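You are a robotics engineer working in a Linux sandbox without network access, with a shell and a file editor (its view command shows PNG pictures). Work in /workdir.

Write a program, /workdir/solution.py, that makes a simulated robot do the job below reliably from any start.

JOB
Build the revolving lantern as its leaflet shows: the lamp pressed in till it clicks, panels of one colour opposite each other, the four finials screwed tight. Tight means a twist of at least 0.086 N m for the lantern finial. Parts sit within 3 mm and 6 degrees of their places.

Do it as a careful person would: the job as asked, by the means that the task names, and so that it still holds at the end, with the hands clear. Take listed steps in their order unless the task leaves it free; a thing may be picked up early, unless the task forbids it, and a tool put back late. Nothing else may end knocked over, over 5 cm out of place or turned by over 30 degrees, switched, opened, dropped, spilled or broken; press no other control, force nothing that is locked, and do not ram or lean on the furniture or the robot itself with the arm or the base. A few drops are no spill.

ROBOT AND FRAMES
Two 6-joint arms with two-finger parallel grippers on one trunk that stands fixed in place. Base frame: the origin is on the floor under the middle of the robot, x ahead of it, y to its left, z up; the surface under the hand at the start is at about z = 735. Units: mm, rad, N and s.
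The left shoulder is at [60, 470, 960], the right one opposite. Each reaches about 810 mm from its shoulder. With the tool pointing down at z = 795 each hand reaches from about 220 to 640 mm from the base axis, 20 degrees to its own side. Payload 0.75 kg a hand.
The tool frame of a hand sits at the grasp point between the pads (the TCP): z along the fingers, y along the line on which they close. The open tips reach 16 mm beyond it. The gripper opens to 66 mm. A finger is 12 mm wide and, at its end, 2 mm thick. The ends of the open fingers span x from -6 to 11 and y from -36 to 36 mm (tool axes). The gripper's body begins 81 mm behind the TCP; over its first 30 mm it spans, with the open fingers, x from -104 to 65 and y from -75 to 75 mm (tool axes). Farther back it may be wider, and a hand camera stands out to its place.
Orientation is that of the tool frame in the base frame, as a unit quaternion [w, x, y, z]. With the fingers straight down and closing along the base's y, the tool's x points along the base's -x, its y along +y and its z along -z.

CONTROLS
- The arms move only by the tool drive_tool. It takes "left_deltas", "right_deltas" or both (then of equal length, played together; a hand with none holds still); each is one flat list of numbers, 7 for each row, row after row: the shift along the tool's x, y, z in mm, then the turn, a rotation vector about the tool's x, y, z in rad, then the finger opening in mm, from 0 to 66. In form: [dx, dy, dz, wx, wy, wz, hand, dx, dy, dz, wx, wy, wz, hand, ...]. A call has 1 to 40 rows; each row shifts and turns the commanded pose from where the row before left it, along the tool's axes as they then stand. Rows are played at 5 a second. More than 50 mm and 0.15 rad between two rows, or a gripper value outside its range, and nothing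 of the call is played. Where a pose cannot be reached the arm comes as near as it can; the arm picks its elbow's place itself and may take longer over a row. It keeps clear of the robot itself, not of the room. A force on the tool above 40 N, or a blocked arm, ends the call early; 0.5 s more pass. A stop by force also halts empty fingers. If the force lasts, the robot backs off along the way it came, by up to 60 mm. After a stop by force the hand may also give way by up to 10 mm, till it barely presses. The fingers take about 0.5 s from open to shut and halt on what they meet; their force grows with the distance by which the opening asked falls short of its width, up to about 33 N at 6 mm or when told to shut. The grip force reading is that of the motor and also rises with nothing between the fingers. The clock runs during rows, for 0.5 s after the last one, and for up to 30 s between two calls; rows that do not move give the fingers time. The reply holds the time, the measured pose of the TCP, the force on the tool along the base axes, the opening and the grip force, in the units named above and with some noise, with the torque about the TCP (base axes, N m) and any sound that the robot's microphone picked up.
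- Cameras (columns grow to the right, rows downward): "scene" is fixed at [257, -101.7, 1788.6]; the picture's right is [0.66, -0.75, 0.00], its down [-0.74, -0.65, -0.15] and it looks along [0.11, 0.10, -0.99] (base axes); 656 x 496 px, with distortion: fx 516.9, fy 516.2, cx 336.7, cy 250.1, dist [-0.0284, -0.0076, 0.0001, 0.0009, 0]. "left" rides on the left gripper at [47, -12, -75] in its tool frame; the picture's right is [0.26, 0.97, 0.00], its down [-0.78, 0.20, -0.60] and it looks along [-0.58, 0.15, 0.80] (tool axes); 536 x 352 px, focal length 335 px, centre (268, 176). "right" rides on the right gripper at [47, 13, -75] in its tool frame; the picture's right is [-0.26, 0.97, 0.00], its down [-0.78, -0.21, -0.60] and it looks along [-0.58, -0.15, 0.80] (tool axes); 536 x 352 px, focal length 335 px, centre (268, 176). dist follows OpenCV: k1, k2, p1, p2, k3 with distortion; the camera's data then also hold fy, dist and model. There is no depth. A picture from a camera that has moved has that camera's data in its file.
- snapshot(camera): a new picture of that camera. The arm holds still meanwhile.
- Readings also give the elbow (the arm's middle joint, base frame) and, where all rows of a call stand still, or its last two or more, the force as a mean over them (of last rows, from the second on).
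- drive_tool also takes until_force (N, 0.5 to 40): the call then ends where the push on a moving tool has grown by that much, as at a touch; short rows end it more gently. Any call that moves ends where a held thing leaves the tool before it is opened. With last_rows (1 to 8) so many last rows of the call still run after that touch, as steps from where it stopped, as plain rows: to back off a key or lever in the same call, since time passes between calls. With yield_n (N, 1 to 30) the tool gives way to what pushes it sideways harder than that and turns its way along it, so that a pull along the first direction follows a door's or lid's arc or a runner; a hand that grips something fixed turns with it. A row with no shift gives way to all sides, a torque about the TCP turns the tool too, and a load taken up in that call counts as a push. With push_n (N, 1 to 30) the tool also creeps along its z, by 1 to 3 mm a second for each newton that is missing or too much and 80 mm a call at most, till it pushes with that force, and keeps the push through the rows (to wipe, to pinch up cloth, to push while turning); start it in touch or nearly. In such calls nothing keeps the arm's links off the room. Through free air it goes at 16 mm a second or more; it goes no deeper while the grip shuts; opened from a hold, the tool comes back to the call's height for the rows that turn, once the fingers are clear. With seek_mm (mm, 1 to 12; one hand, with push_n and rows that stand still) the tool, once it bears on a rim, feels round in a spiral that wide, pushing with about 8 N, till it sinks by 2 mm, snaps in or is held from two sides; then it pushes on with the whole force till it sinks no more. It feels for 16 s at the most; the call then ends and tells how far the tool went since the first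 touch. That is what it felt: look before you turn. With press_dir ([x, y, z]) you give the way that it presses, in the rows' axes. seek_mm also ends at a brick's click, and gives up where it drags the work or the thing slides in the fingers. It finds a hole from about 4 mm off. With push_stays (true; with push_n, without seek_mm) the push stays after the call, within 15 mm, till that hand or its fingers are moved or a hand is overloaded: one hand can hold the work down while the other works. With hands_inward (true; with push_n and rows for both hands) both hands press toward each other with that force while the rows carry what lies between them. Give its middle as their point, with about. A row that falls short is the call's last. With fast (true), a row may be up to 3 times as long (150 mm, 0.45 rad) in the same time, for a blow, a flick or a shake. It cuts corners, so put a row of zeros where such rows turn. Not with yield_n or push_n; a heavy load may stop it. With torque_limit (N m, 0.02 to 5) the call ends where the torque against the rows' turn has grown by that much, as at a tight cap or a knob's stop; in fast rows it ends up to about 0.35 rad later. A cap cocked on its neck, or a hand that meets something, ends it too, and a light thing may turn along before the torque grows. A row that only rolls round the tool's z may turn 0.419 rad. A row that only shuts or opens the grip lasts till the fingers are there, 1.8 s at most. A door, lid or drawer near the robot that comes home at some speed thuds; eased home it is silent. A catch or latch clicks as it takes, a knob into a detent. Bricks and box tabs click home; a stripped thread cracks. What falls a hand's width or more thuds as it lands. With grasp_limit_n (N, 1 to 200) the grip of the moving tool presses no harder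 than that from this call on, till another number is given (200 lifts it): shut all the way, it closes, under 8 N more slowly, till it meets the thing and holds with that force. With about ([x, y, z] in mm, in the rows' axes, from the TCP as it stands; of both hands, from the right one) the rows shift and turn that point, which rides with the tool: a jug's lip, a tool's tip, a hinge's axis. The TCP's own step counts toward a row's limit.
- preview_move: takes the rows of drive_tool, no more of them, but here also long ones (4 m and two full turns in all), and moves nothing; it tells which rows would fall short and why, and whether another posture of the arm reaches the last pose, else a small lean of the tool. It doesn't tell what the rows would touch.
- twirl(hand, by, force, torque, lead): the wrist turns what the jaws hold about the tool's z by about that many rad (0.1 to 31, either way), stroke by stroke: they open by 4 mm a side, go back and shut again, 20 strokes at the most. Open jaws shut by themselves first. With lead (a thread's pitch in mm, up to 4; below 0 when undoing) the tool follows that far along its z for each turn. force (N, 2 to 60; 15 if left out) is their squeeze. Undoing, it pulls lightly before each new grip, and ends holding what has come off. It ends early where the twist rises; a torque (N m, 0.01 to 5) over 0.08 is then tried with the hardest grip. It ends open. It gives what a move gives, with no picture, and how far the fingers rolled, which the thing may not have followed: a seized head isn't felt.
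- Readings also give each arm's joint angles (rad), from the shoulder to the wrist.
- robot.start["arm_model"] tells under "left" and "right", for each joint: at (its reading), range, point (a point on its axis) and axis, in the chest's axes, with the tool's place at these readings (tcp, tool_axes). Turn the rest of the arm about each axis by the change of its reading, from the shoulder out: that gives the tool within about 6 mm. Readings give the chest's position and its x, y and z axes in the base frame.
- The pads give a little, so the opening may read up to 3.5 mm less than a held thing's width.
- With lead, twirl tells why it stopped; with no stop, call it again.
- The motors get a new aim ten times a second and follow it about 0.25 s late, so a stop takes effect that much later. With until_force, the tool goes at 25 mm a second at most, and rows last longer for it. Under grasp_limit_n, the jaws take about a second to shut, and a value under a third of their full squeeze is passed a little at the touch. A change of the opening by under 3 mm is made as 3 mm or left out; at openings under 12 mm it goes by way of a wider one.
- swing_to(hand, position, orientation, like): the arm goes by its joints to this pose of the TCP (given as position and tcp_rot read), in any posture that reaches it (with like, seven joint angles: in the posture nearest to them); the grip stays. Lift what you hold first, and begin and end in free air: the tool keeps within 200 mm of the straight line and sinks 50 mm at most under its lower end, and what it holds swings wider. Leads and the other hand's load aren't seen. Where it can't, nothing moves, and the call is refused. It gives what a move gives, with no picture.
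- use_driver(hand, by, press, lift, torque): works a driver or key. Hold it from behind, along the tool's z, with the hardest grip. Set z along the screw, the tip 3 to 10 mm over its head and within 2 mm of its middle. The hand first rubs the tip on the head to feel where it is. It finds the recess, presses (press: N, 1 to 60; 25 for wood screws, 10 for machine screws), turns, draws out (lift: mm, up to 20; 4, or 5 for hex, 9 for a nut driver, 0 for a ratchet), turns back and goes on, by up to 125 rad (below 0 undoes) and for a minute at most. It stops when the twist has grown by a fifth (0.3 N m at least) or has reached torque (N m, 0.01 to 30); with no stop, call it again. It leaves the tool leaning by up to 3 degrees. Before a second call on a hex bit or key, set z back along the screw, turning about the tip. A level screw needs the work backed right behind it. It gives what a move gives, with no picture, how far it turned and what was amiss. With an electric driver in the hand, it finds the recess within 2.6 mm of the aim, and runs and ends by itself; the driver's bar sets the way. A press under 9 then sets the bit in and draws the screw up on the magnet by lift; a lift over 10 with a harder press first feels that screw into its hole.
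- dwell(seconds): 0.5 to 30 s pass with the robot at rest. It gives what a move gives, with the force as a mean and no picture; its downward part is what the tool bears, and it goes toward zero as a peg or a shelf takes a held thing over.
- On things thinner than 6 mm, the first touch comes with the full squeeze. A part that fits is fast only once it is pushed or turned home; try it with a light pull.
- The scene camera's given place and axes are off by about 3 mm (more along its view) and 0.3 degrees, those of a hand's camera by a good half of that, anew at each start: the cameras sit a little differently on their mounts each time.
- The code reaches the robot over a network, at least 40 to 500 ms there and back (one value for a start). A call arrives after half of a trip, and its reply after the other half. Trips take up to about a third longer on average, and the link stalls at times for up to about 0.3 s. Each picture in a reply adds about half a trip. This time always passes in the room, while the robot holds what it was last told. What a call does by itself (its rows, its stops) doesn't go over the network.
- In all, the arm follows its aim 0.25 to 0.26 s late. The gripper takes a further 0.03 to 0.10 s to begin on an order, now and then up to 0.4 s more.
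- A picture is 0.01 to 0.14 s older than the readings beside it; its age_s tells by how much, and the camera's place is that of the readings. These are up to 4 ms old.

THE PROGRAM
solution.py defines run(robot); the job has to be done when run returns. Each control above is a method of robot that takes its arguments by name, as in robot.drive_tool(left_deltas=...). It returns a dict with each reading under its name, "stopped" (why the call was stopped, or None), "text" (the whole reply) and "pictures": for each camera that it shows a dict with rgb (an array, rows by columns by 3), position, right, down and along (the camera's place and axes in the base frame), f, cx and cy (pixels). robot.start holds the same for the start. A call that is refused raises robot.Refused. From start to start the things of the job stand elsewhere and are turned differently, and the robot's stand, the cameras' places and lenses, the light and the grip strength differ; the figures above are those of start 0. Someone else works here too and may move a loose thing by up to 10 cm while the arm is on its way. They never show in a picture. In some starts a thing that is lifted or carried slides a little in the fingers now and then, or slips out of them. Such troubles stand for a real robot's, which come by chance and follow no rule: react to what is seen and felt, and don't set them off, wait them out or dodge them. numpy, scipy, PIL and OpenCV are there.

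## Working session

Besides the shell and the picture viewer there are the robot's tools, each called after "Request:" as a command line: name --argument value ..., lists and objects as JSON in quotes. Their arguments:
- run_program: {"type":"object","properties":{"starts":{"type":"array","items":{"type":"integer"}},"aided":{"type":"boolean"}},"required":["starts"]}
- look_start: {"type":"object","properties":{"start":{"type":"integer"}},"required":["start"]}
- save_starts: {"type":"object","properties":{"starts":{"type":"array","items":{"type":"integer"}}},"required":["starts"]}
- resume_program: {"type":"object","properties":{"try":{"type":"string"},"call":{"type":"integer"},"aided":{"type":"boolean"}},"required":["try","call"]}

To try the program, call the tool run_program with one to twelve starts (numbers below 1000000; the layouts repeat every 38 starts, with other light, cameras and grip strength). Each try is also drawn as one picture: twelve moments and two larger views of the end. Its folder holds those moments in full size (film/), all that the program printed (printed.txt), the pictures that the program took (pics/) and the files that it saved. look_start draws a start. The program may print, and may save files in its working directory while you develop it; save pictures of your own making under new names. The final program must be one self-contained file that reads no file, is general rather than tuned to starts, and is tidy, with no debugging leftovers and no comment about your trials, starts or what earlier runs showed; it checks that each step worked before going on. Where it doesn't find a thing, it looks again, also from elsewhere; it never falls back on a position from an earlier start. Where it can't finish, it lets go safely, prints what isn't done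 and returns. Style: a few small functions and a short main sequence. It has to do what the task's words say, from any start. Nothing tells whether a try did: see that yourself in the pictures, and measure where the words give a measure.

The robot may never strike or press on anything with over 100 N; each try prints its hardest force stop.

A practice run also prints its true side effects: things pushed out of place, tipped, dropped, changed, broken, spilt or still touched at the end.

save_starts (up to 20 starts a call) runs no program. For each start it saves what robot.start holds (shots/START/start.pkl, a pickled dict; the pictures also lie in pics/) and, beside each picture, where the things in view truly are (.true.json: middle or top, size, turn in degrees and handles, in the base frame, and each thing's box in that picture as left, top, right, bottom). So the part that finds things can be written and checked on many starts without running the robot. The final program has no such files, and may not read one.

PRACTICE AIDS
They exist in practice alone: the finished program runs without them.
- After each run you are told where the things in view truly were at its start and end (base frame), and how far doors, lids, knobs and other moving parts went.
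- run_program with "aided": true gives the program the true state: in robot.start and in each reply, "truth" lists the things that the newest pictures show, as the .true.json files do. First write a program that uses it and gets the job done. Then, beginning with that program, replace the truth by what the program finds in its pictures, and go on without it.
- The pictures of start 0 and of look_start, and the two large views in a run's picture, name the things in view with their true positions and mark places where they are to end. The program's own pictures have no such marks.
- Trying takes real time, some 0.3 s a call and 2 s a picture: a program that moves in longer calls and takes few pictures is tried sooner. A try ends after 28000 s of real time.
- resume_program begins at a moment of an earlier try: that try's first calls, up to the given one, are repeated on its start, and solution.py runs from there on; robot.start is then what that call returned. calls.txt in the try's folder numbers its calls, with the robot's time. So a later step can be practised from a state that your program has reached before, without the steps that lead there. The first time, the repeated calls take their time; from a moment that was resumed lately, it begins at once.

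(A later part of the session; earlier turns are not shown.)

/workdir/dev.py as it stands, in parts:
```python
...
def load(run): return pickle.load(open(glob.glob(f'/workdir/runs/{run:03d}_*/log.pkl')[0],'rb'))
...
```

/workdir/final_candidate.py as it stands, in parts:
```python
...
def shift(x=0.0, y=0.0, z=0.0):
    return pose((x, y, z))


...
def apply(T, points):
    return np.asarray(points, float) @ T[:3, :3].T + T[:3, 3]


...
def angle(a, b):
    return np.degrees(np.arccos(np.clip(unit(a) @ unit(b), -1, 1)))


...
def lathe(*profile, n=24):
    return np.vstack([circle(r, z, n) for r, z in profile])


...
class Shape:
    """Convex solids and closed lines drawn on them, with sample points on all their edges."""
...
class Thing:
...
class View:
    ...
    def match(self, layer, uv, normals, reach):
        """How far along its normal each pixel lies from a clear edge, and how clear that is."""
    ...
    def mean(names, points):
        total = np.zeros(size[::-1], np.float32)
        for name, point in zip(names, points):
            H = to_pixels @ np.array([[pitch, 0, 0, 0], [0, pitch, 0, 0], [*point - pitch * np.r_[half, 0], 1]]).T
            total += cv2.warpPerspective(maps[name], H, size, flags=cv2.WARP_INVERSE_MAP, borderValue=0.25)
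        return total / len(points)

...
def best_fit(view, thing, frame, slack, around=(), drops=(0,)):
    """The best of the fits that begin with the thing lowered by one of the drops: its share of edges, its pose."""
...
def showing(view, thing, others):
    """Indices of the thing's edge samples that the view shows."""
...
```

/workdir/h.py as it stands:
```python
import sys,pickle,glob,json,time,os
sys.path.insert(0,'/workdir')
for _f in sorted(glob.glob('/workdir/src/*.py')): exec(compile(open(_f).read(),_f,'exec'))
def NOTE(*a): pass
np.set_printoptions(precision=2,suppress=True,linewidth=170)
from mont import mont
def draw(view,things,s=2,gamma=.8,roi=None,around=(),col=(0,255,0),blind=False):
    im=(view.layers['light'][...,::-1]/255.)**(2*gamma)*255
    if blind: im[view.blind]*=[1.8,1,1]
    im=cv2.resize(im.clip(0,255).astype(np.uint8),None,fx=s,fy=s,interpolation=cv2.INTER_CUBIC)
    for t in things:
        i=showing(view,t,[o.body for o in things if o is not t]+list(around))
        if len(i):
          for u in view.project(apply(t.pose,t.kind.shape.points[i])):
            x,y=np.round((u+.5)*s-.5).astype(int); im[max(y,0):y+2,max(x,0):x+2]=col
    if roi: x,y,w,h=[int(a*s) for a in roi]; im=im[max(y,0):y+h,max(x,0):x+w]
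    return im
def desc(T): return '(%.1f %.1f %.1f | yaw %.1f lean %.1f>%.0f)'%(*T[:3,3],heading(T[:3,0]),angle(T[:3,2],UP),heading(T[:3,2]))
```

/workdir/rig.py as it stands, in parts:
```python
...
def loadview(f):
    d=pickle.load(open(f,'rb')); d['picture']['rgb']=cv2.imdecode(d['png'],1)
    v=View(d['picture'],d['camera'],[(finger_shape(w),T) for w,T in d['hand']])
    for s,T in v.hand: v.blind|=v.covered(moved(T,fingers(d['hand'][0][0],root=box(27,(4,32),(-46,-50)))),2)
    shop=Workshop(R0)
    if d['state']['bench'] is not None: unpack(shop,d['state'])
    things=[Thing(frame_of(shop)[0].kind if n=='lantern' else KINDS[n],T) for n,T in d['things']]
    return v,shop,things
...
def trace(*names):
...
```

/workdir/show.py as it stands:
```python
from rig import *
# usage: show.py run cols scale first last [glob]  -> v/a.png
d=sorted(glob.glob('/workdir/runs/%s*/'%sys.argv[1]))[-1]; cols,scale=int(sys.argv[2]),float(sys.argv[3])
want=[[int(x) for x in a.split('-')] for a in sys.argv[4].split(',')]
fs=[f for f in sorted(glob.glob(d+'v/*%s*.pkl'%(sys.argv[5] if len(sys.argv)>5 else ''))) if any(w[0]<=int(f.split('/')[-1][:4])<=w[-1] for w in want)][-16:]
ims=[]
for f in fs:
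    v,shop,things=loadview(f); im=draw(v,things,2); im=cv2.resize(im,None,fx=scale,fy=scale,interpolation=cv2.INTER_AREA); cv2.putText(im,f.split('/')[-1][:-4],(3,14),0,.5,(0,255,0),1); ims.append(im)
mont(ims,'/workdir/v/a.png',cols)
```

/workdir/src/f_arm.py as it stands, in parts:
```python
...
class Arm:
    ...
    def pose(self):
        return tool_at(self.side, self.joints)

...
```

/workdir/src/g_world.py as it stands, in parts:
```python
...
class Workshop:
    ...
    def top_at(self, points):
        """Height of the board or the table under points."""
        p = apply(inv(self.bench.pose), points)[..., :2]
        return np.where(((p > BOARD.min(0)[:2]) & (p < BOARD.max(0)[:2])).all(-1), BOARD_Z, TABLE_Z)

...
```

```bash
cd /workdir && for s in 0 2 3 4 5 6 7 8; do echo -n "$s: "; sed -n '/STEP 4/,$p' runs/030_start$s/log.txt | awk '/=== STEP/{if(l!="")printf "%s | ",l; l=""; n=$5; f=1} /; lantern/{match($0,/lantern [0-9.]+ \(.*yaw [-0-9.]+/); x=substr($0,RSTART+14,RLENGTH-14); split(x,a," "); if(f){printf "%s:%.0f,%.0f,%.1f>",n,a[1],a[2],a[6]; f=0}; l=sprintf("%.0f,%.0f,%.1f",a[1],a[2],a[6])} END{print l}'; done; for s in 0 2 3 4 5 6 7 8; do echo -n "$s pecks: ";  awk '/=== STEP/{if(n)printf "%s:%d ",k,n; n=0;k=$5} /NOTE peck/{n++} END{print k":"n}' runs/030_start$s/log.txt; done
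```

```text
0: 4:343,-214,1.4>342,-213,1.6 | 5:342,-214,1.5>343,-214,1.5 | 6:342,-214,1.6>342,-214,1.6 | 7:342,-214,1.6>343,-213,1.6 | 8:342,-214,1.5>342,-213,1.6 | 9:343,-213,1.5>344,-213,1.9 | 10:343,-214,1.6>344,-213,1.6 | 11:343,-214,1.4>343,-214,1.4 | 12:343,-214,1.6>343,-215,1.1 | 13:343,-214,1.4>344,-214,1.9 | 14:344,-213,2.1>343,-215,1.3 | 16:344,-214,1.3>344,-213,1.4 | 18:344,-212,1.2>345,-212,1.3 | 20:344,-210,0.6>344,-211,1.1 | 
2: 4:372,-219,-0.7>372,-218,-0.6 | 5:371,-220,-0.7>371,-219,-0.7 | 6:371,-219,-0.7>372,-217,-0.6 | 7:370,-218,-0.5>371,-218,-0.5 | 8:372,-218,-0.5>372,-218,-0.5 | 9:370,-219,-0.9>371,-218,-1.0 | 10:371,-219,-0.7>371,-219,-0.3 | 11:372,-218,-0.6>372,-217,-0.5 | 12:372,-219,-0.8>371,-219,-1.4 | 13:372,-218,-0.6>372,-218,-0.7 | 14:371,-219,-0.8>373,-218,-0.9 | 15:372,-218,-0.7>372,-220,0.3 | 16:370,-220,-1.0>370,-220,-1.0 | 18:371,-220,-1.1>371,-220,-1.2 | 
3: 4:364,-216,-0.0>363,-216,-0.0 | 5:363,-217,0.1>363,-217,0.0 | 6:363,-217,0.0>364,-216,-0.0 | 7:362,-216,-0.0>363,-216,0.0 | 8:363,-216,0.1>363,-216,0.0 | 9:363,-216,0.1>362,-216,-0.1 | 10:363,-216,0.1>363,-216,0.3 | 11:364,-216,0.5>364,-216,-0.1 | 12:364,-216,-0.1>364,-216,0.1 | 13:363,-216,0.2>364,-216,0.4 | 14:363,-217,0.5>364,-217,-0.1 | 16:363,-216,-0.3>363,-216,-0.4 | 18:363,-211,-2.4>363,-211,-2.5 | 
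4: 4:411,-182,-1.2>411,-182,-1.1 | 5:410,-181,-2.2>410,-182,-1.9 | 6:411,-183,-0.9>411,-183,-1.0 | 7:412,-182,-0.8>411,-182,-0.8 | 8:411,-183,-0.6>411,-183,-0.8 | 9:412,-183,-0.3>404,-190,0.8 | 10:408,-191,0.3>406,-190,0.0 | 11:407,-188,0.5>404,-189,-0.8 | 12:405,-190,-0.3>407,-190,-0.2 | 13:405,-190,-0.1>408,-191,-0.0 | 14:408,-191,-0.7>406,-191,-0.3 | 15:407,-190,-0.3>406,-190,-0.6
5: 4:364,-216,-0.5>364,-216,-0.6 | 5:365,-216,-0.5>365,-216,-0.6 | 6:365,-215,-0.4>365,-215,-0.4 | 7:364,-215,-0.5>364,-215,-0.5 | 8:364,-216,-0.4>364,-216,-0.4 | 9:364,-215,-0.7>366,-215,-0.3 | 10:365,-215,-0.7>365,-216,-0.4 | 11:365,-214,-0.6>365,-216,-1.1 | 12:365,-215,-0.5>364,-216,-1.3 | 13:365,-215,-1.0>365,-216,-0.7 | 14:365,-216,-0.7>364,-216,-1.3 | 16:364,-215,-0.8>365,-215,-0.5 | 18:365,-215,-0.8>365,-216,-0.7 | 19:365,-215,-0.6>365,-215,-0.9
6: 4:372,-217,2.0>373,-217,2.0 | 5:371,-217,1.5>372,-219,1.3 | 6:372,-220,1.0>376,-218,1.0 | 7:373,-216,1.1>374,-218,1.2 | 8:374,-216,1.3>374,-216,1.2 | 9:374,-216,0.8>375,-215,1.5 | 10:374,-216,1.2>373,-218,1.5 | 11:373,-220,0.8>374,-218,1.5 | 12:374,-217,1.5>373,-216,1.3 | 13:373,-216,1.2>374,-216,1.2 | 14:374,-216,0.9>376,-214,1.2 | 15:374,-218,0.9>372,-220,0.6
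7: 4:329,-181,-1.7>330,-181,-1.6 | 5:329,-181,-1.5>329,-181,-1.6 | 6:330,-182,-1.4>332,-182,-2.0 | 7:330,-181,-1.5>330,-181,-1.5 | 8:330,-181,-1.5>330,-182,-0.6 | 9:329,-181,-1.6>331,-181,-0.9 | 10:332,-181,-1.2>331,-181,-1.4 | 11:329,-182,-1.6>330,-182,-1.5 | 12:329,-181,-1.5>330,-180,-1.1 | 13:329,-181,-1.2>332,-182,-1.3 | 14:329,-182,-1.0>332,-184,-2.2 | 
8: 4:422,-206,-0.3>421,-205,-0.4 | 5:421,-206,0.0>421,-206,-0.1 | 6:423,-204,0.1>423,-205,0.1 | 7:420,-205,0.1>421,-205,0.1 | 8:422,-205,0.0>422,-206,-0.0 | 9:420,-205,-0.2>421,-205,0.3 | 10:422,-205,-0.1>421,-205,0.1 | 11:422,-205,0.1>423,-205,-0.0 | 12:422,-205,0.9>422,-205,0.0 | 13:422,-205,0.1>422,-204,-0.1 | 14:420,-202,0.1>422,-205,-0.2 | 16:422,-204,-0.2>420,-204,-0.0 | 18:421,-204,-0.3>421,-204,-0.2 | 20:420,-204,0.2>416,-203,2.5 | 
0 pecks: 3:1 4:1 5:1 6:1 7:1 8:3 9:1 10:1 11:1 12:1 13:1 14:1 16:1 18:1 20:1 21:0
2 pecks: 3:1 4:1 5:1 6:1 7:1 8:1 9:1 10:1 11:1 12:1 13:1 14:2 15:1 16:1 18:1 19:0
3 pecks: 3:1 4:1 5:1 6:1 7:1 8:1 9:1 10:1 11:1 12:1 13:1 14:1 16:1 18:1 19:0
4 pecks: 3:1 4:1 5:2 6:1 7:1 8:2 9:3 10:1 11:5 12:6 13:1 14:1 15:1
5 pecks: 3:1 4:1 5:1 6:1 7:1 8:1 9:1 10:1 11:16 12:1 13:1 14:1 16:1 18:1 19:1
6 pecks: 3:6 4:1 5:7 6:20 7:1 8:1 9:2 10:1 11:1 12:1 13:5 14:1 15:1
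7 pecks: 3:1 4:1 5:1 6:1 7:1 8:2 9:1 10:1 11:2 12:3 13:1 14:1 15:0
8 pecks: 3:2 4:1 5:1 6:1 7:1 8:1 9:2 10:1 11:1 12:2 13:1 14:2 16:1 18:1 20:6 21:0
```

```bash
cd /workdir && cat > t9.py <<'E'
from rig import *
import copy
def kind(profile,layer):
    k=copy.copy(FINIAL); k.shape=Shape([lathe(*profile,n=20)],spacing=1); k.layer=layer; return k
fs=sorted(glob.glob('runs/030_start*/v/*_bfinial.pkl')); V=[]
for f in np.random.default_rng(1).permutation(fs):
    d=pickle.load(open(f,'rb')); T=d['things'][0][1]; eye=d['camera'][:3,3]; c=apply(T,(0,0,9))
    if 130<np.linalg.norm(eye-c)<190 and 60<angle(eye-c,T[:3,2])<120 and 80<angle(T[:3,2],UP)<100 and c[2]<760:
        v,shop,_=loadview(f); T=shift(z=shop.top_at(c)+9.03-c[2])@T; V.append((v,T))
    if len(V)==40: break
print(len(V))
P=eval(sys.argv[1])
for layer in ('gold','light'):
    k=kind(P,layer); rows=[]; F=[]
    for v,T in V:
        t=Thing(k,T); f,t.pose=best_fit(v,t,pose(t.heart),(3,3,.1,.3,.3,6)); F.append(f)
        i=showing(v,t,[]); uv,n,pts,g=v.trace(t,i); miss,w=v.match(layer,uv,n,3)
        loc=k.shape.points[i]; sign=np.sign(((pts-t.heart)*g).sum(1)); mm=miss*sign/np.linalg.norm(g,axis=1)
        rows.append(np.c_[loc[:,2],mm,w])
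    r=np.vstack(rows); print(layer,'found',np.mean(F).round(2))
    for a,b in [(-1,.1)]+[(z+.1,z+2.1) for z in range(0,26,2)]:
        s=r[(r[:,0]>=a)&(r[:,0]<b)&(r[:,2]>.3)]
        if len(s): print('%.0f:%.2f(%.2f)'%((a+b)/2,np.median(s[:,1]),s[:,1].std()),end=' ')
    print()
E
python t9.py "[(9.3, 0), (9.3, 14.6), (6.1, 19.4), (3, 22), (0.3, 25)]"; python t9.py "[(9.2, 0), (9.2, 13), (8.5,15), (1, 25)]"
```

```text
40
gold found 0.75
-0:0.01(0.42) 1:-0.14(0.30) 3:-0.10(0.29) 5:-0.10(0.29) 7:-0.08(0.29) 9:-0.06(0.29) 11:-0.09(0.29) 13:-0.19(0.24) 15:-0.30(0.24) 17:-0.17(0.21) 19:-0.22(0.24) 21:0.10(0.28) 23:0.45(0.27) 25:0.07(0.33) 
light found 0.76
-0:0.02(0.32) 1:-0.10(0.24) 3:-0.06(0.26) 5:-0.05(0.24) 7:-0.11(0.24) 9:-0.09(0.22) 11:-0.15(0.23) 13:-0.20(0.27) 15:-0.11(0.29) 17:-0.04(0.24) 19:-0.07(0.28) 21:0.17(0.29) 23:0.41(0.38) 25:0.11(0.36) 
40
gold found 0.74
-0:0.06(0.41) 1:-0.07(0.25) 3:-0.01(0.28) 5:-0.01(0.28) 7:0.02(0.29) 9:0.01(0.30) 11:-0.03(0.28) 13:-0.06(0.22) 15:0.18(0.23) 17:0.30(0.22) 19:0.36(0.25) 21:0.38(0.26) 23:0.27(0.27) 25:-0.13(0.34) 
light found 0.74
-0:0.08(0.31) 1:-0.01(0.23) 3:-0.02(0.27) 5:0.00(0.24) 7:-0.01(0.23) 9:-0.02(0.23) 11:-0.07(0.29) 13:-0.06(0.30) 15:0.29(0.33) 17:0.42(0.34) 19:0.37(0.32) 21:0.35(0.32) 23:0.25(0.28) 25:0.02(0.32) 
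```

```bash
cd /workdir && grep "cal " runs/030_start*/log.txt | cut -c1-250 | sed 's/array//g' ; sed -n '/STEP 6 /,/STEP 7 /p' runs/030_start6/log.txt | grep -E "peck|fit v\[|TROUB" | cut -c1-200 | sed 's/NOTE//' | head -36
```

```text
runs/030_start0/log.txt:[32 90s] cal (434.9 -57.8 743.9 | yaw 11.0 lean 0.1>-28) [0.7 1.6 1.3 0.5 1.4 1.  1.3 2.2 1.6 1.2 0.9 1.1] [([ 0.1,  0.2, -0.2, -0.3,  1.4, -1.9]), ([ 1.4,  0.2,  0.1, -4. ,  0.5,  4.2])] [('base', ([435., -58.,
runs/030_start2/log.txt:[30 57s] cal (553.3 -7.0 743.9 | yaw 63.3 lean 0.0>-85) [0.4 0.4 0.7 0.6 1.  0.7 1.3 1.2 0.8 0.7 1.1 0.9] [([-0.4,  0.2, -0.4,  0.6, -1.4,  3.3]), ([-1.2, -0.3,  0.5,  2.4, -1. ,  3.8])] [('base', ([553.,  -7., 
runs/030_start3/log.txt:[33 79s] cal (505.0 -113.9 744.1 | yaw 3.9 lean 0.1>149) [0.7 0.7 0.8 1.2 1.1 1.1 0.9 0.9 1.6 1.1 1.  1.3] [([ 1.3, -0.4,  0.6, -2.2,  1.1, -0.2]), ([-0.8,  0.1, -0.4,  3.2,  0.2,  0.8])] [('base', ([ 505., -114
runs/030_start4/log.txt:[31 84s] cal (516.9 33.4 744.0 | yaw -0.1 lean 0.1>-37) [0.9 1.6 1.6 1.  0.9 0.9 0.8 0.8 0.7 1.  0.3 0.7] [([-1.3,  0.3, -0.3,  4. , -0.1, -1.5]), ([ 0.6,  0.4, -0.1, -0.9, -1.4, -0.8])] [('base', ([517.,  33., 
runs/030_start5/log.txt:[31 73s] cal (535.9 -28.8 743.9 | yaw 71.5 lean 0.0>-174) [0.6 0.8 1.3 0.9 2.3 0.9 1.1 1.2 1.6 0.9 1.3 0.6] [([ 0.4, -0.2,  0.1, -1.4, -1. ,  3.3]), ([ 0.9,  0.2, -0.3, -3. , -0.2, -4.5])] [('base', ([536., -29.
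runs/030_start6/log.txt:[31 82s] cal (528.6 -84.0 743.9 | yaw 2.9 lean 0.1>31) [2.8 3.2 0.9 3.4 1.  2.4 0.7 1.3 1.4 1.3 0.3 1.1] [([ 2. ,  0.3,  0.2, -1.8,  1.7, -3.9]), ([ 1.7,  0.2, -0.1, -1.9, -3.1, -0.3])] [('base', ([529., -84., 7
runs/030_start7/log.txt:[32 84s] cal (483.2 9.5 744.1 | yaw -0.3 lean 0.1>97) [1.6 1.  1.  1.6 1.1 1.5 1.1 1.3 1.5 1.1 1.2 0.7] [([ 0.9,  0.1,  0.2, -0.2,  3.4, -0.8]), ([ 1.2, -0.1, -0. , -0.8, -0.3,  1.9])] [('base', ([483.,  10., 76
runs/030_start8/log.txt:[40 80s] cal (600.5 -26.2 744.0 | yaw 27.2 lean 0.1>-156) [0.9 0.8 1.3 1.  0.8 1.  0.6 1.  0.8 1.  0.9 1.1] [([ 2.1, -0.3,  0.1, -5.4, -0.7,  2.4]), ([-0.4, -0. ,  0.1,  1. , -2.1,  1.9])] [('base', ([600., -26.
[412 694s]   fit v[411, 412] post 0.73 (320.7 -170.0 823.0 | yaw -89.0 lean 1.4>54) d[ 0.4  0.1 -0.1]; lantern 0.54 (372.0 -220.3 745.4 | yaw 1.0 lean 1.1>3) d[ 0.4 -1.8 -0.2]
[415 697s]   fit v[414, 415] post 0.71 (320.8 -172.0 798.6 | yaw -89.1 lean 1.3>5) d[ 0.2  0.1 -0.2]; lantern 0.61 (374.3 -220.9 745.3 | yaw 1.1 lean 0.8>10) d[ 2.2 -0.6 -0.1]
[418 702s]  peck [0 0] [ 1.83  1.16  4.99  0.24 -0.25 -0.06] [1.1, 1.8, 11.9]
[420 702s]   fit v[419, 420] post 0.74 (324.2 -172.2 793.8 | yaw -89.6 lean 1.6>33) d[ 0.3  0.1 -0.5]; lantern 0.60 (374.7 -221.1 745.1 | yaw 1.0 lean 0.7>12) d[ 0.3 -0.2 -0.2]
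[423 704s]   fit v[422, 423] post 0.70 (323.9 -173.0 799.2 | yaw -88.9 lean 0.8>16) d[ 0.2  0.1 -0.4]; lantern 0.58 (374.4 -221.6 744.8 | yaw 1.2 lean 0.7>10) d[-0.2 -0.5 -0.3]
[424 707s]  peck [0 0] [ 1.24  0.86  5.93  0.29 -0.3  -0.01] [0.3, 0.8, 13.6]
[426 707s]   fit v[425, 426] post 0.73 (323.8 -174.0 793.8 | yaw -89.6 lean 1.7>50) d[ 0.2  0.  -0.2]; lantern 0.59 (374.8 -221.2 744.9 | yaw 1.2 lean 0.6>6) d[0.3 0.4 0.1]
[429 710s]   fit v[428, 429] post 0.70 (324.1 -173.4 799.7 | yaw -88.8 lean 0.5>17) d[ 0.2  0.  -0.3]; lantern 0.58 (374.9 -221.1 745.0 | yaw 1.4 lean 0.7>-5) d[0.1 0.  0.1]
[431 714s]  peck [0 0] [ 0.19  0.49  5.47  0.4  -0.43 -0.06] [-2.8, -2.0, 12.5]
[433 714s]   fit v[432, 433] post 0.68 (324.0 -173.4 793.7 | yaw -88.8 lean 0.5>48) d[ 0.3  0.1 -0.2]; lantern 0.62 (373.1 -221.2 745.2 | yaw 1.8 lean 0.9>18) d[-1.7  0.1  0.2]
[436 716s]   fit v[435, 436] post 0.72 (320.8 -177.1 798.2 | yaw -88.4 lean 1.2>39) d[ 0.2  0.1 -0.2]; lantern 0.58 (374.0 -220.5 744.8 | yaw 1.7 lean 0.8>24) d[ 0.9  0.7 -0.3]
[438 720s]  peck [1.3 0. ] [ 1.24  0.24  5.78  0.52 -0.23 -0.02] [-0.6, -0.4, 11.7]
[440 720s]   fit v[439, 440] post 0.68 (323.9 -172.4 793.9 | yaw -88.3 lean 0.5>35) d[ 0.4  0.1 -0.4]; lantern 0.61 (373.0 -221.1 744.9 | yaw 1.7 lean 1.0>20) d[-0.9 -0.5  0. ]
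[443 722s]   fit v[442, 443] post 0.69 (321.4 -171.6 798.6 | yaw -88.5 lean 0.9>6) d[ 0.1  0.  -0.1]; lantern 0.60 (374.7 -221.3 745.0 | yaw 1.3 lean 0.8>26) d[ 1.6 -0.2  0.1]
[445 726s]  peck [-1.3  0. ] [ 0.71  3.19  5.52  0.39 -0.03 -0.16] [-1.3, -0.1, 12.2]
[447 726s]   fit v[446, 447] post 0.69 (323.9 -171.4 793.8 | yaw -89.1 lean 1.5>58) d[ 0.6  0.2 -0.3]; lantern 0.62 (373.1 -220.9 745.0 | yaw 1.7 lean 1.0>24) d[-1.5  0.4  0. ]
[450 729s]   fit v[449, 450] post 0.70 (323.4 -170.6 798.9 | yaw -88.4 lean 0.9>18) d[ 0.1  0.  -0.3]; lantern 0.60 (375.3 -221.3 745.1 | yaw 1.3 lean 0.8>32) d[ 2.1 -0.4  0.1]
[453 734s]  peck [0.  1.3] [ 1.07  0.42  5.55  0.5  -0.17  0.15] [-3.7, -2.6, 12.5]
[455 734s]   fit v[454, 455] post 0.70 (325.3 -172.6 793.7 | yaw -88.5 lean 0.8>46) d[ 0.  0. -0.]; lantern 0.59 (375.2 -221.0 744.9 | yaw 1.6 lean 0.6>42) d[-0.1  0.4 -0.1]
[458 736s]   fit v[457, 458] post 0.71 (324.5 -172.4 799.0 | yaw -88.5 lean 0.6>31) d[ 0.3  0.1 -0.2]; lantern 0.57 (375.3 -221.3 744.7 | yaw 1.3 lean 0.7>57) d[ 0.1 -0.3 -0.3]
[460 740s]  peck [-0.  -1.3] [-1.6   2.33  6.47  0.61 -0.45  0.1 ] [0.0, -0.2, 15.5]
[462 740s]   fit v[461, 462] post 0.73 (322.9 -172.7 793.8 | yaw -88.8 lean 2.2>87) d[ 0.3  0.1 -0.2]; lantern 0.62 (375.4 -221.6 744.4 | yaw 1.1 lean 0.6>42) d[ 0.1 -0.3 -0.2]
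[465 743s]   fit v[464, 465] post 0.71 (324.8 -174.4 796.9 | yaw -88.8 lean 1.0>66) d[ 0.1  0.  -0.1]; lantern 0.59 (375.4 -221.2 744.2 | yaw 1.3 lean 0.7>53) d[-0.   0.4 -0.3]
[467 747s]  peck [0.9 0.9] [ 0.73  0.26  7.09  0.59 -0.48  0.22] [-1.7, -0.1, 15.1]
[469 747s]   fit v[468, 469] post 0.72 (325.3 -172.8 793.6 | yaw -88.4 lean 0.9>88) d[ 0.  0. -0.]; lantern 0.61 (376.4 -222.3 744.3 | yaw 1.1 lean 0.6>43) d[ 1.  -1.2  0.1]
[472 750s]   fit v[471, 472] post 0.69 (322.9 -173.5 796.2 | yaw -88.5 lean 0.8>46) d[-0.  -0.   0.3]; lantern 0.60 (377.2 -222.7 744.6 | yaw 1.1 lean 0.8>69) d[ 0.7 -0.3  0.3]
[475 754s]  peck [-0.9 -0.9] [-0.58  2.34  6.27  0.46 -0.37 -0.08] [0.3, -0.3, 13.4]
[477 754s]   fit v[476, 477] post 0.73 (325.3 -172.6 793.6 | yaw -89.2 lean 1.3>81) d[ 0.1  0.  -0. ]; lantern 0.61 (376.1 -221.9 744.7 | yaw 1.6 lean 0.7>54) d[-1.1  0.8  0.2]
[480 757s]   fit v[479, 480] post 0.73 (324.3 -170.8 800.6 | yaw -88.4 lean 0.4>46) d[ 0.1  0.  -0.1]; lantern 0.60 (375.6 -221.2 744.4 | yaw 1.4 lean 0.7>53) d[-0.5  0.6 -0.3]
[483 762s]  peck [-0.9  0.9] [ 0.55  1.84  6.59  0.32 -0.14  0.01] [-4.3, -4.2, 16.1]
[485 762s]   fit v[484, 485] post 0.75 (325.0 -171.5 793.5 | yaw -88.6 lean 1.1>80) d[ 0.3  0.1 -0. ]; lantern 0.60 (375.7 -221.5 744.2 | yaw 1.4 lean 0.7>50) d[ 0.2 -0.3 -0.3]
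[488 764s]   fit v[487, 488] post 0.73 (321.6 -175.4 796.8 | yaw -88.4 lean 0.9>67) d[ 0.1  0.  -0.1]; lantern 0.65 (375.5 -221.4 743.8 | yaw 1.5 lean 0.8>49) d[-0.2  0.2 -0.4]
[491 770s]  peck [ 0.9 -0.9] [ 0.29  1.28  7.02  0.69 -0.32 -0.14] [-0.4, -0.6, 12.5]
[493 770s]   fit v[492, 493] post 0.75 (324.6 -173.5 793.5 | yaw -88.7 lean 2.0>79) d[0.5 0.1 0.2]; lantern 0.62 (376.5 -222.2 743.7 | yaw 1.0 lean 0.7>49) d[ 1.  -0.9 -0.1]
[496 772s]   fit v[495, 496] post 0.74 (325.9 -175.2 797.5 | yaw -88.7 lean 0.5>61) d[ 0.   0.  -0.2]; lantern 0.65 (377.2 -222.5 743.9 | yaw 0.9 lean 0.7>35) d[ 0.7 -0.3  0.1]
[497 775s]  peck [2.6 0. ] [-0.59 -1.37  6.94  0.3  -0.36  0.11] [-4.1, -3.4, 13.9]
```

```bash
cd /workdir && python show.py 030_start6 2 0.7 422-423,443,442 post; sed -n '/STEP 6 /,/STEP 7 /p' runs/030_start6/log.txt | grep -E "peck|fit v|TROUB|search" | cut -c1-200 | sed 's/NOTE//' | tail -12
```

```text
[545 818s]   fit v[544, 545] post 0.65 (326.2 -174.3 799.3 | yaw -89.0 lean 0.4>-42) d[-0.3 -0.  -0.2]; lantern 0.68 (376.7 -220.7 744.5 | yaw 1.4 lean 0.5>23) d[-1.4  2.2  0.1]
[548 823s]  peck [ 1.8 -1.8] [-0.7  -0.45  6.04  0.54 -0.35 -0.09] [-3.2, -3.4, 10.4]
[550 823s]   fit v[549, 550] post 0.73 (324.6 -174.3 793.7 | yaw -89.0 lean 1.2>78) d[ 0.4  0.1 -0.2]; lantern 0.70 (376.2 -220.7 744.5 | yaw 1.2 lean 0.4>30) d[-0.5 -0.   0. ]
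[551 826s]  TROUBLE the post didn't go in [-0.5, -0.4, 0.1]
[554 833s]   search v554 lantern 0.58 0.41 0.40 0.40 (376.2 -220.7 744.5 | yaw 0.0 lean 0.0>0)
[554 833s]   fit v554 lantern 0.72 (374.9 -219.2 746.3 | yaw 1.3 lean 0.4>55) d[-1.2  1.6  1.8]
[558 840s]   fit v[557, 558] post 0.74 (325.9 -171.5 825.0 | yaw -88.6 lean 0.6>133) d[0.3 0.  0. ]; lantern 0.67 (375.1 -218.9 746.4 | yaw 1.3 lean 0.3>35) d[0.2 0.2 0. ]
[561 843s]   fit v[560, 561] post 0.72 (324.2 -169.7 801.3 | yaw -88.8 lean 0.1>66) d[ 0.3  0.  -0.1]; lantern 0.70 (375.5 -218.5 746.3 | yaw 1.3 lean 0.3>28) d[ 0.4  0.4 -0. ]
[563 847s]  peck [0 0] [-0.1   1.38  3.3   0.35 -0.12  0.13] [0.2, 0.0, 6.8]
[565 847s]   fit v[564, 565] post 0.73 (324.2 -167.8 792.6 | yaw -88.5 lean 0.5>-83) d[0.1 0.  0. ]; lantern 0.70 (375.4 -218.1 746.7 | yaw 1.0 lean 0.2>-21) d[-0.1  0.3  0.4]
[568 850s]   fit v[567, 568] post 0.71 (322.8 -166.2 776.8 | yaw -88.8 lean 1.0>-80) d[ 0.  0. -0.]; lantern 0.71 (375.5 -218.0 747.0 | yaw 1.0 lean 0.2>-32) d[0.1 0.  0.3]
[572 856s]   fit v572 post 0.92 (322.3 -166.4 776.6 | yaw -87.9 lean 0.9>-80) d[-2.5  1.9 -1.7]
```

View /workdir/v/a.png

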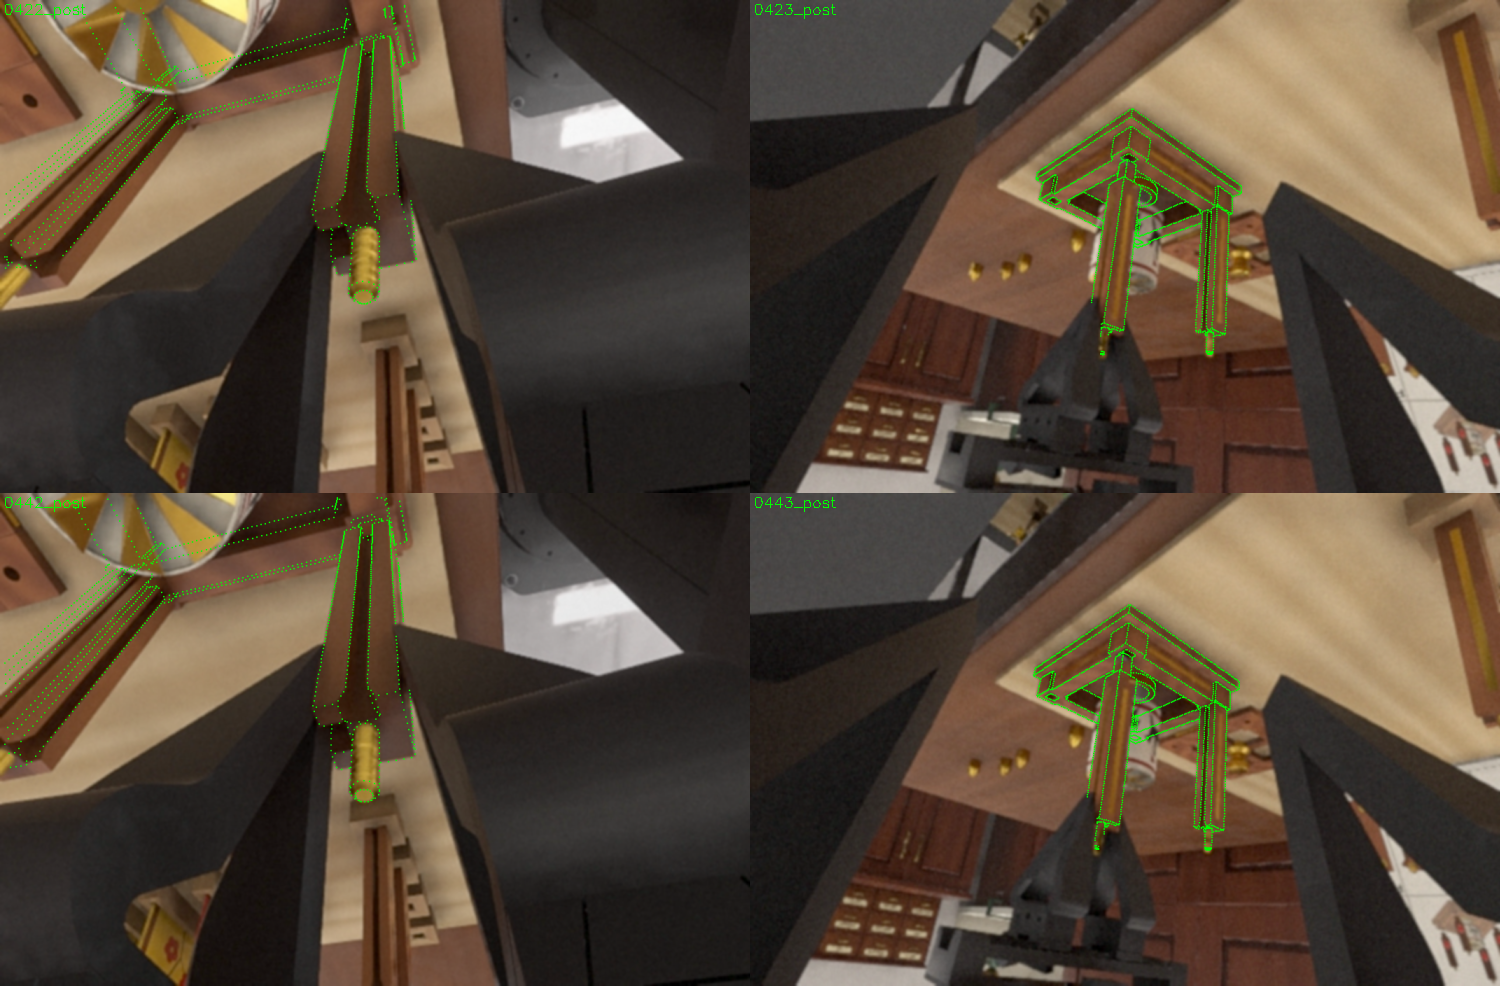

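```bash
cd /workdir && python - <<'E'
import re,glob,numpy as np
for f in sorted(glob.glob('runs/030_start*/log.txt')):
    out=[]
    for l in open(f):
        m=re.match(r'\[(\d+) \d+s\] NOTE grip (\w+) ([\d.]+) \[(.*?)\] \[(.*?)\]',l)
        if m:
            g=np.array(m[4].split(),float); w=np.array(m[5].split(),float)
            if (np.linalg.norm(w)>3.5 or abs(g[4])>4 or float(m[3])<.45) and m[2]!='finial': out.append('%s %s %s d%s r%.0f'%(m[1],m[2],m[3],w.round().astype(int),g[4]))
    print(f[14],len(out),'; '.join(out[:14]))
E
grep -h -B8 "slipped" runs/030_start[48]/log.txt | grep -v search | cut -c1-170
```

```text
0 10 141 lamp 0.22 d[-2  2  0] r2; 156 lamp 0.57 d[ 2  3 -1] r-1; 357 post 0.85 d[ 3 -2 -3] r3; 402 post 0.65 d[ 0 -1 -7] r0; 457 panel 0.84 d[-1  3 -2] r1; 522 panel 0.81 d[ 3  0 -2] r1; 534 panel 0.89 d[0 1 6] r-0; 562 panel 0.64 d[ 1 -1 -4] r-1; 572 panel 0.9 d[-1  4  5] r-2; 580 panel 0.89 d[ 0  3 -4] r-1
2 2 40 lamp 0.61 d[6 2 0] r-5; 408 panel 0.82 d[4 0 3] r-1
3 4 437 panel 0.86 d[ 2  0 -3] r-1; 440 panel 0.88 d[-1  4  0] r1; 468 panel 0.87 d[1 1 5] r1; 508 panel 0.94 d[ 0  6 -4] r-3
4 26 436 post 0.87 d[ 3 -1  2] r1; 478 panel 0.91 d[ 5 -1  3] r2; 506 panel 0.87 d[-1  4  1] r1; 509 panel 0.88 d[-4  3  1] r2; 512 panel 0.81 d[-7  0  1] r4; 542 panel 0.92 d[3 0 2] r1; 587 panel 0.93 d[-2 -1 -4] r0; 610 panel 0.85 d[1 7 0] r-4; 613 panel 0.89 d[-6  4  2] r-2; 617 panel 0.9 d[3 0 4] r-0; 620 panel 0.92 d[-3  2  0] r-1; 633 panel 0.92 d[-5  3 -1] r-2; 648 panel 0.9 d[-3  2  2] r-1; 668 panel 0.95 d[-2 -6  1] r2
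5 24 363 panel 0.77 d[3 0 3] r-2; 366 panel 0.77 d[0 5 0] r-0; 392 panel 0.71 d[4 0 2] r-1; 443 panel 0.87 d[-1  1  5] r-0; 455 panel 0.86 d[0 2 3] r-1; 458 panel 0.84 d[-5  1  1] r-1; 463 panel 0.89 d[-5  2  0] r-1; 474 panel 0.85 d[-4 -2  0] r1; 485 panel 0.85 d[-4  5  0] r-3; 488 panel 0.86 d[-4  3  0] r-2; 496 panel 0.85 d[-4 -2 -2] r2; 517 panel 0.87 d[-4  2  1] r-1; 522 panel 0.85 d[ 2 -3  0] r2; 529 panel 0.87 d[ 2 -5  1] r3
6 13 77 lamp 0.31 d[0 0 1] r0; 400 post 0.79 d[-4 -3 -2] r0; 616 post 0.77 d[-2 -4  0] r1; 667 panel 0.81 d[2 4 2] r-2; 672 panel 0.85 d[ 3 -3 -2] r-1; 677 panel 0.82 d[ 5 -2 -1] r-3; 685 panel 0.84 d[ 0  0 -4] r-0; 704 panel 0.78 d[-1  0 -3] r1; 729 panel 0.86 d[2 2 3] r-2; 742 panel 0.84 d[-1  3 -2] r-1; 794 panel 0.88 d[-2 -1 -4] r0; 835 roof 0.68 d[-4  0  0] r3; 843 roof 0.71 d[-1  1 -1] r-5
7 4 490 panel 0.95 d[ 1  4 -2] r-3; 522 panel 0.91 d[-4  1 -2] r-0; 532 panel 0.9 d[-4 -1  0] r1; 548 panel 0.89 d[-2  2  2] r-1
8 4 396 post 0.87 d[1 4 1] r-0; 432 post 0.84 d[0 4 1] r-0; 589 panel 0.85 d[1 1 5] r1; 653 panel 0.74 d[-5 -1  0] r0
[186 415s]   fit v186 finial 0.83 (371.8 67.2 753.7 | yaw 160.9 lean 89.5>152) d[-0.5 -0.7  0.8]
[186 415s] > next_move  finial[364.  71. 754.]
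[186 415s] < next_move (G(right [358.5  71.  763. ] tilt30 w18), (346.7 -420.0 744.3 | yaw 45.0 lean 90.0>45)) cpu2
[186 415s] > pick  finial[364.  71. 754.] G(right [358.5  71.  763. ] tilt30 w18)
[188 422s]   fit v188 finial 0.64 (371.8 67.4 753.7 | yaw -35.1 lean 90.2>152) d[ 0.1  0.2 -0.2]
[193 429s] < pick None cpu0
[194 432s]   >> drive_tool {'stopped': 'stopped in row 5 (right hand): the held thing left the tool; the commanded pose is now the measured one'}
[194 432s] NOTE TROUBLE the finial slipped from the right hand [0.1, -0.7, 0.8]
--
[252 482s]   fit v252 finial 0.72 (364.0 -387.0 745.9 | yaw 53.4 lean 89.9>29) d[-1.2  0.2  1.9]
[252 482s] > next_move  finial[ 372. -383.  746.]
[252 482s] < next_move (G(right [ 373.8 -381.6  754.1] tilt15 w18), (458.9 -381.7 744.3 | yaw -30.0 lean 90.0>-30)) cpu8
[252 482s] > pick  finial[ 372. -383.  746.] G(right [ 373.8 -381.6  754.1] tilt15 w18)
[254 493s]   fit v254 finial 0.80 (364.9 -387.3 746.2 | yaw 30.6 lean 89.4>29) d[ 0.8 -0.2  0.3]
[260 500s] < pick None cpu0
[261 502s]   >> drive_tool {'stopped': 'stopped in row 5 (right hand): the held thing left the tool; the commanded pose is now the measured one'}
[261 502s] NOTE TROUBLE the finial slipped from the right hand [2.0, 1.0, -0.3]
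```

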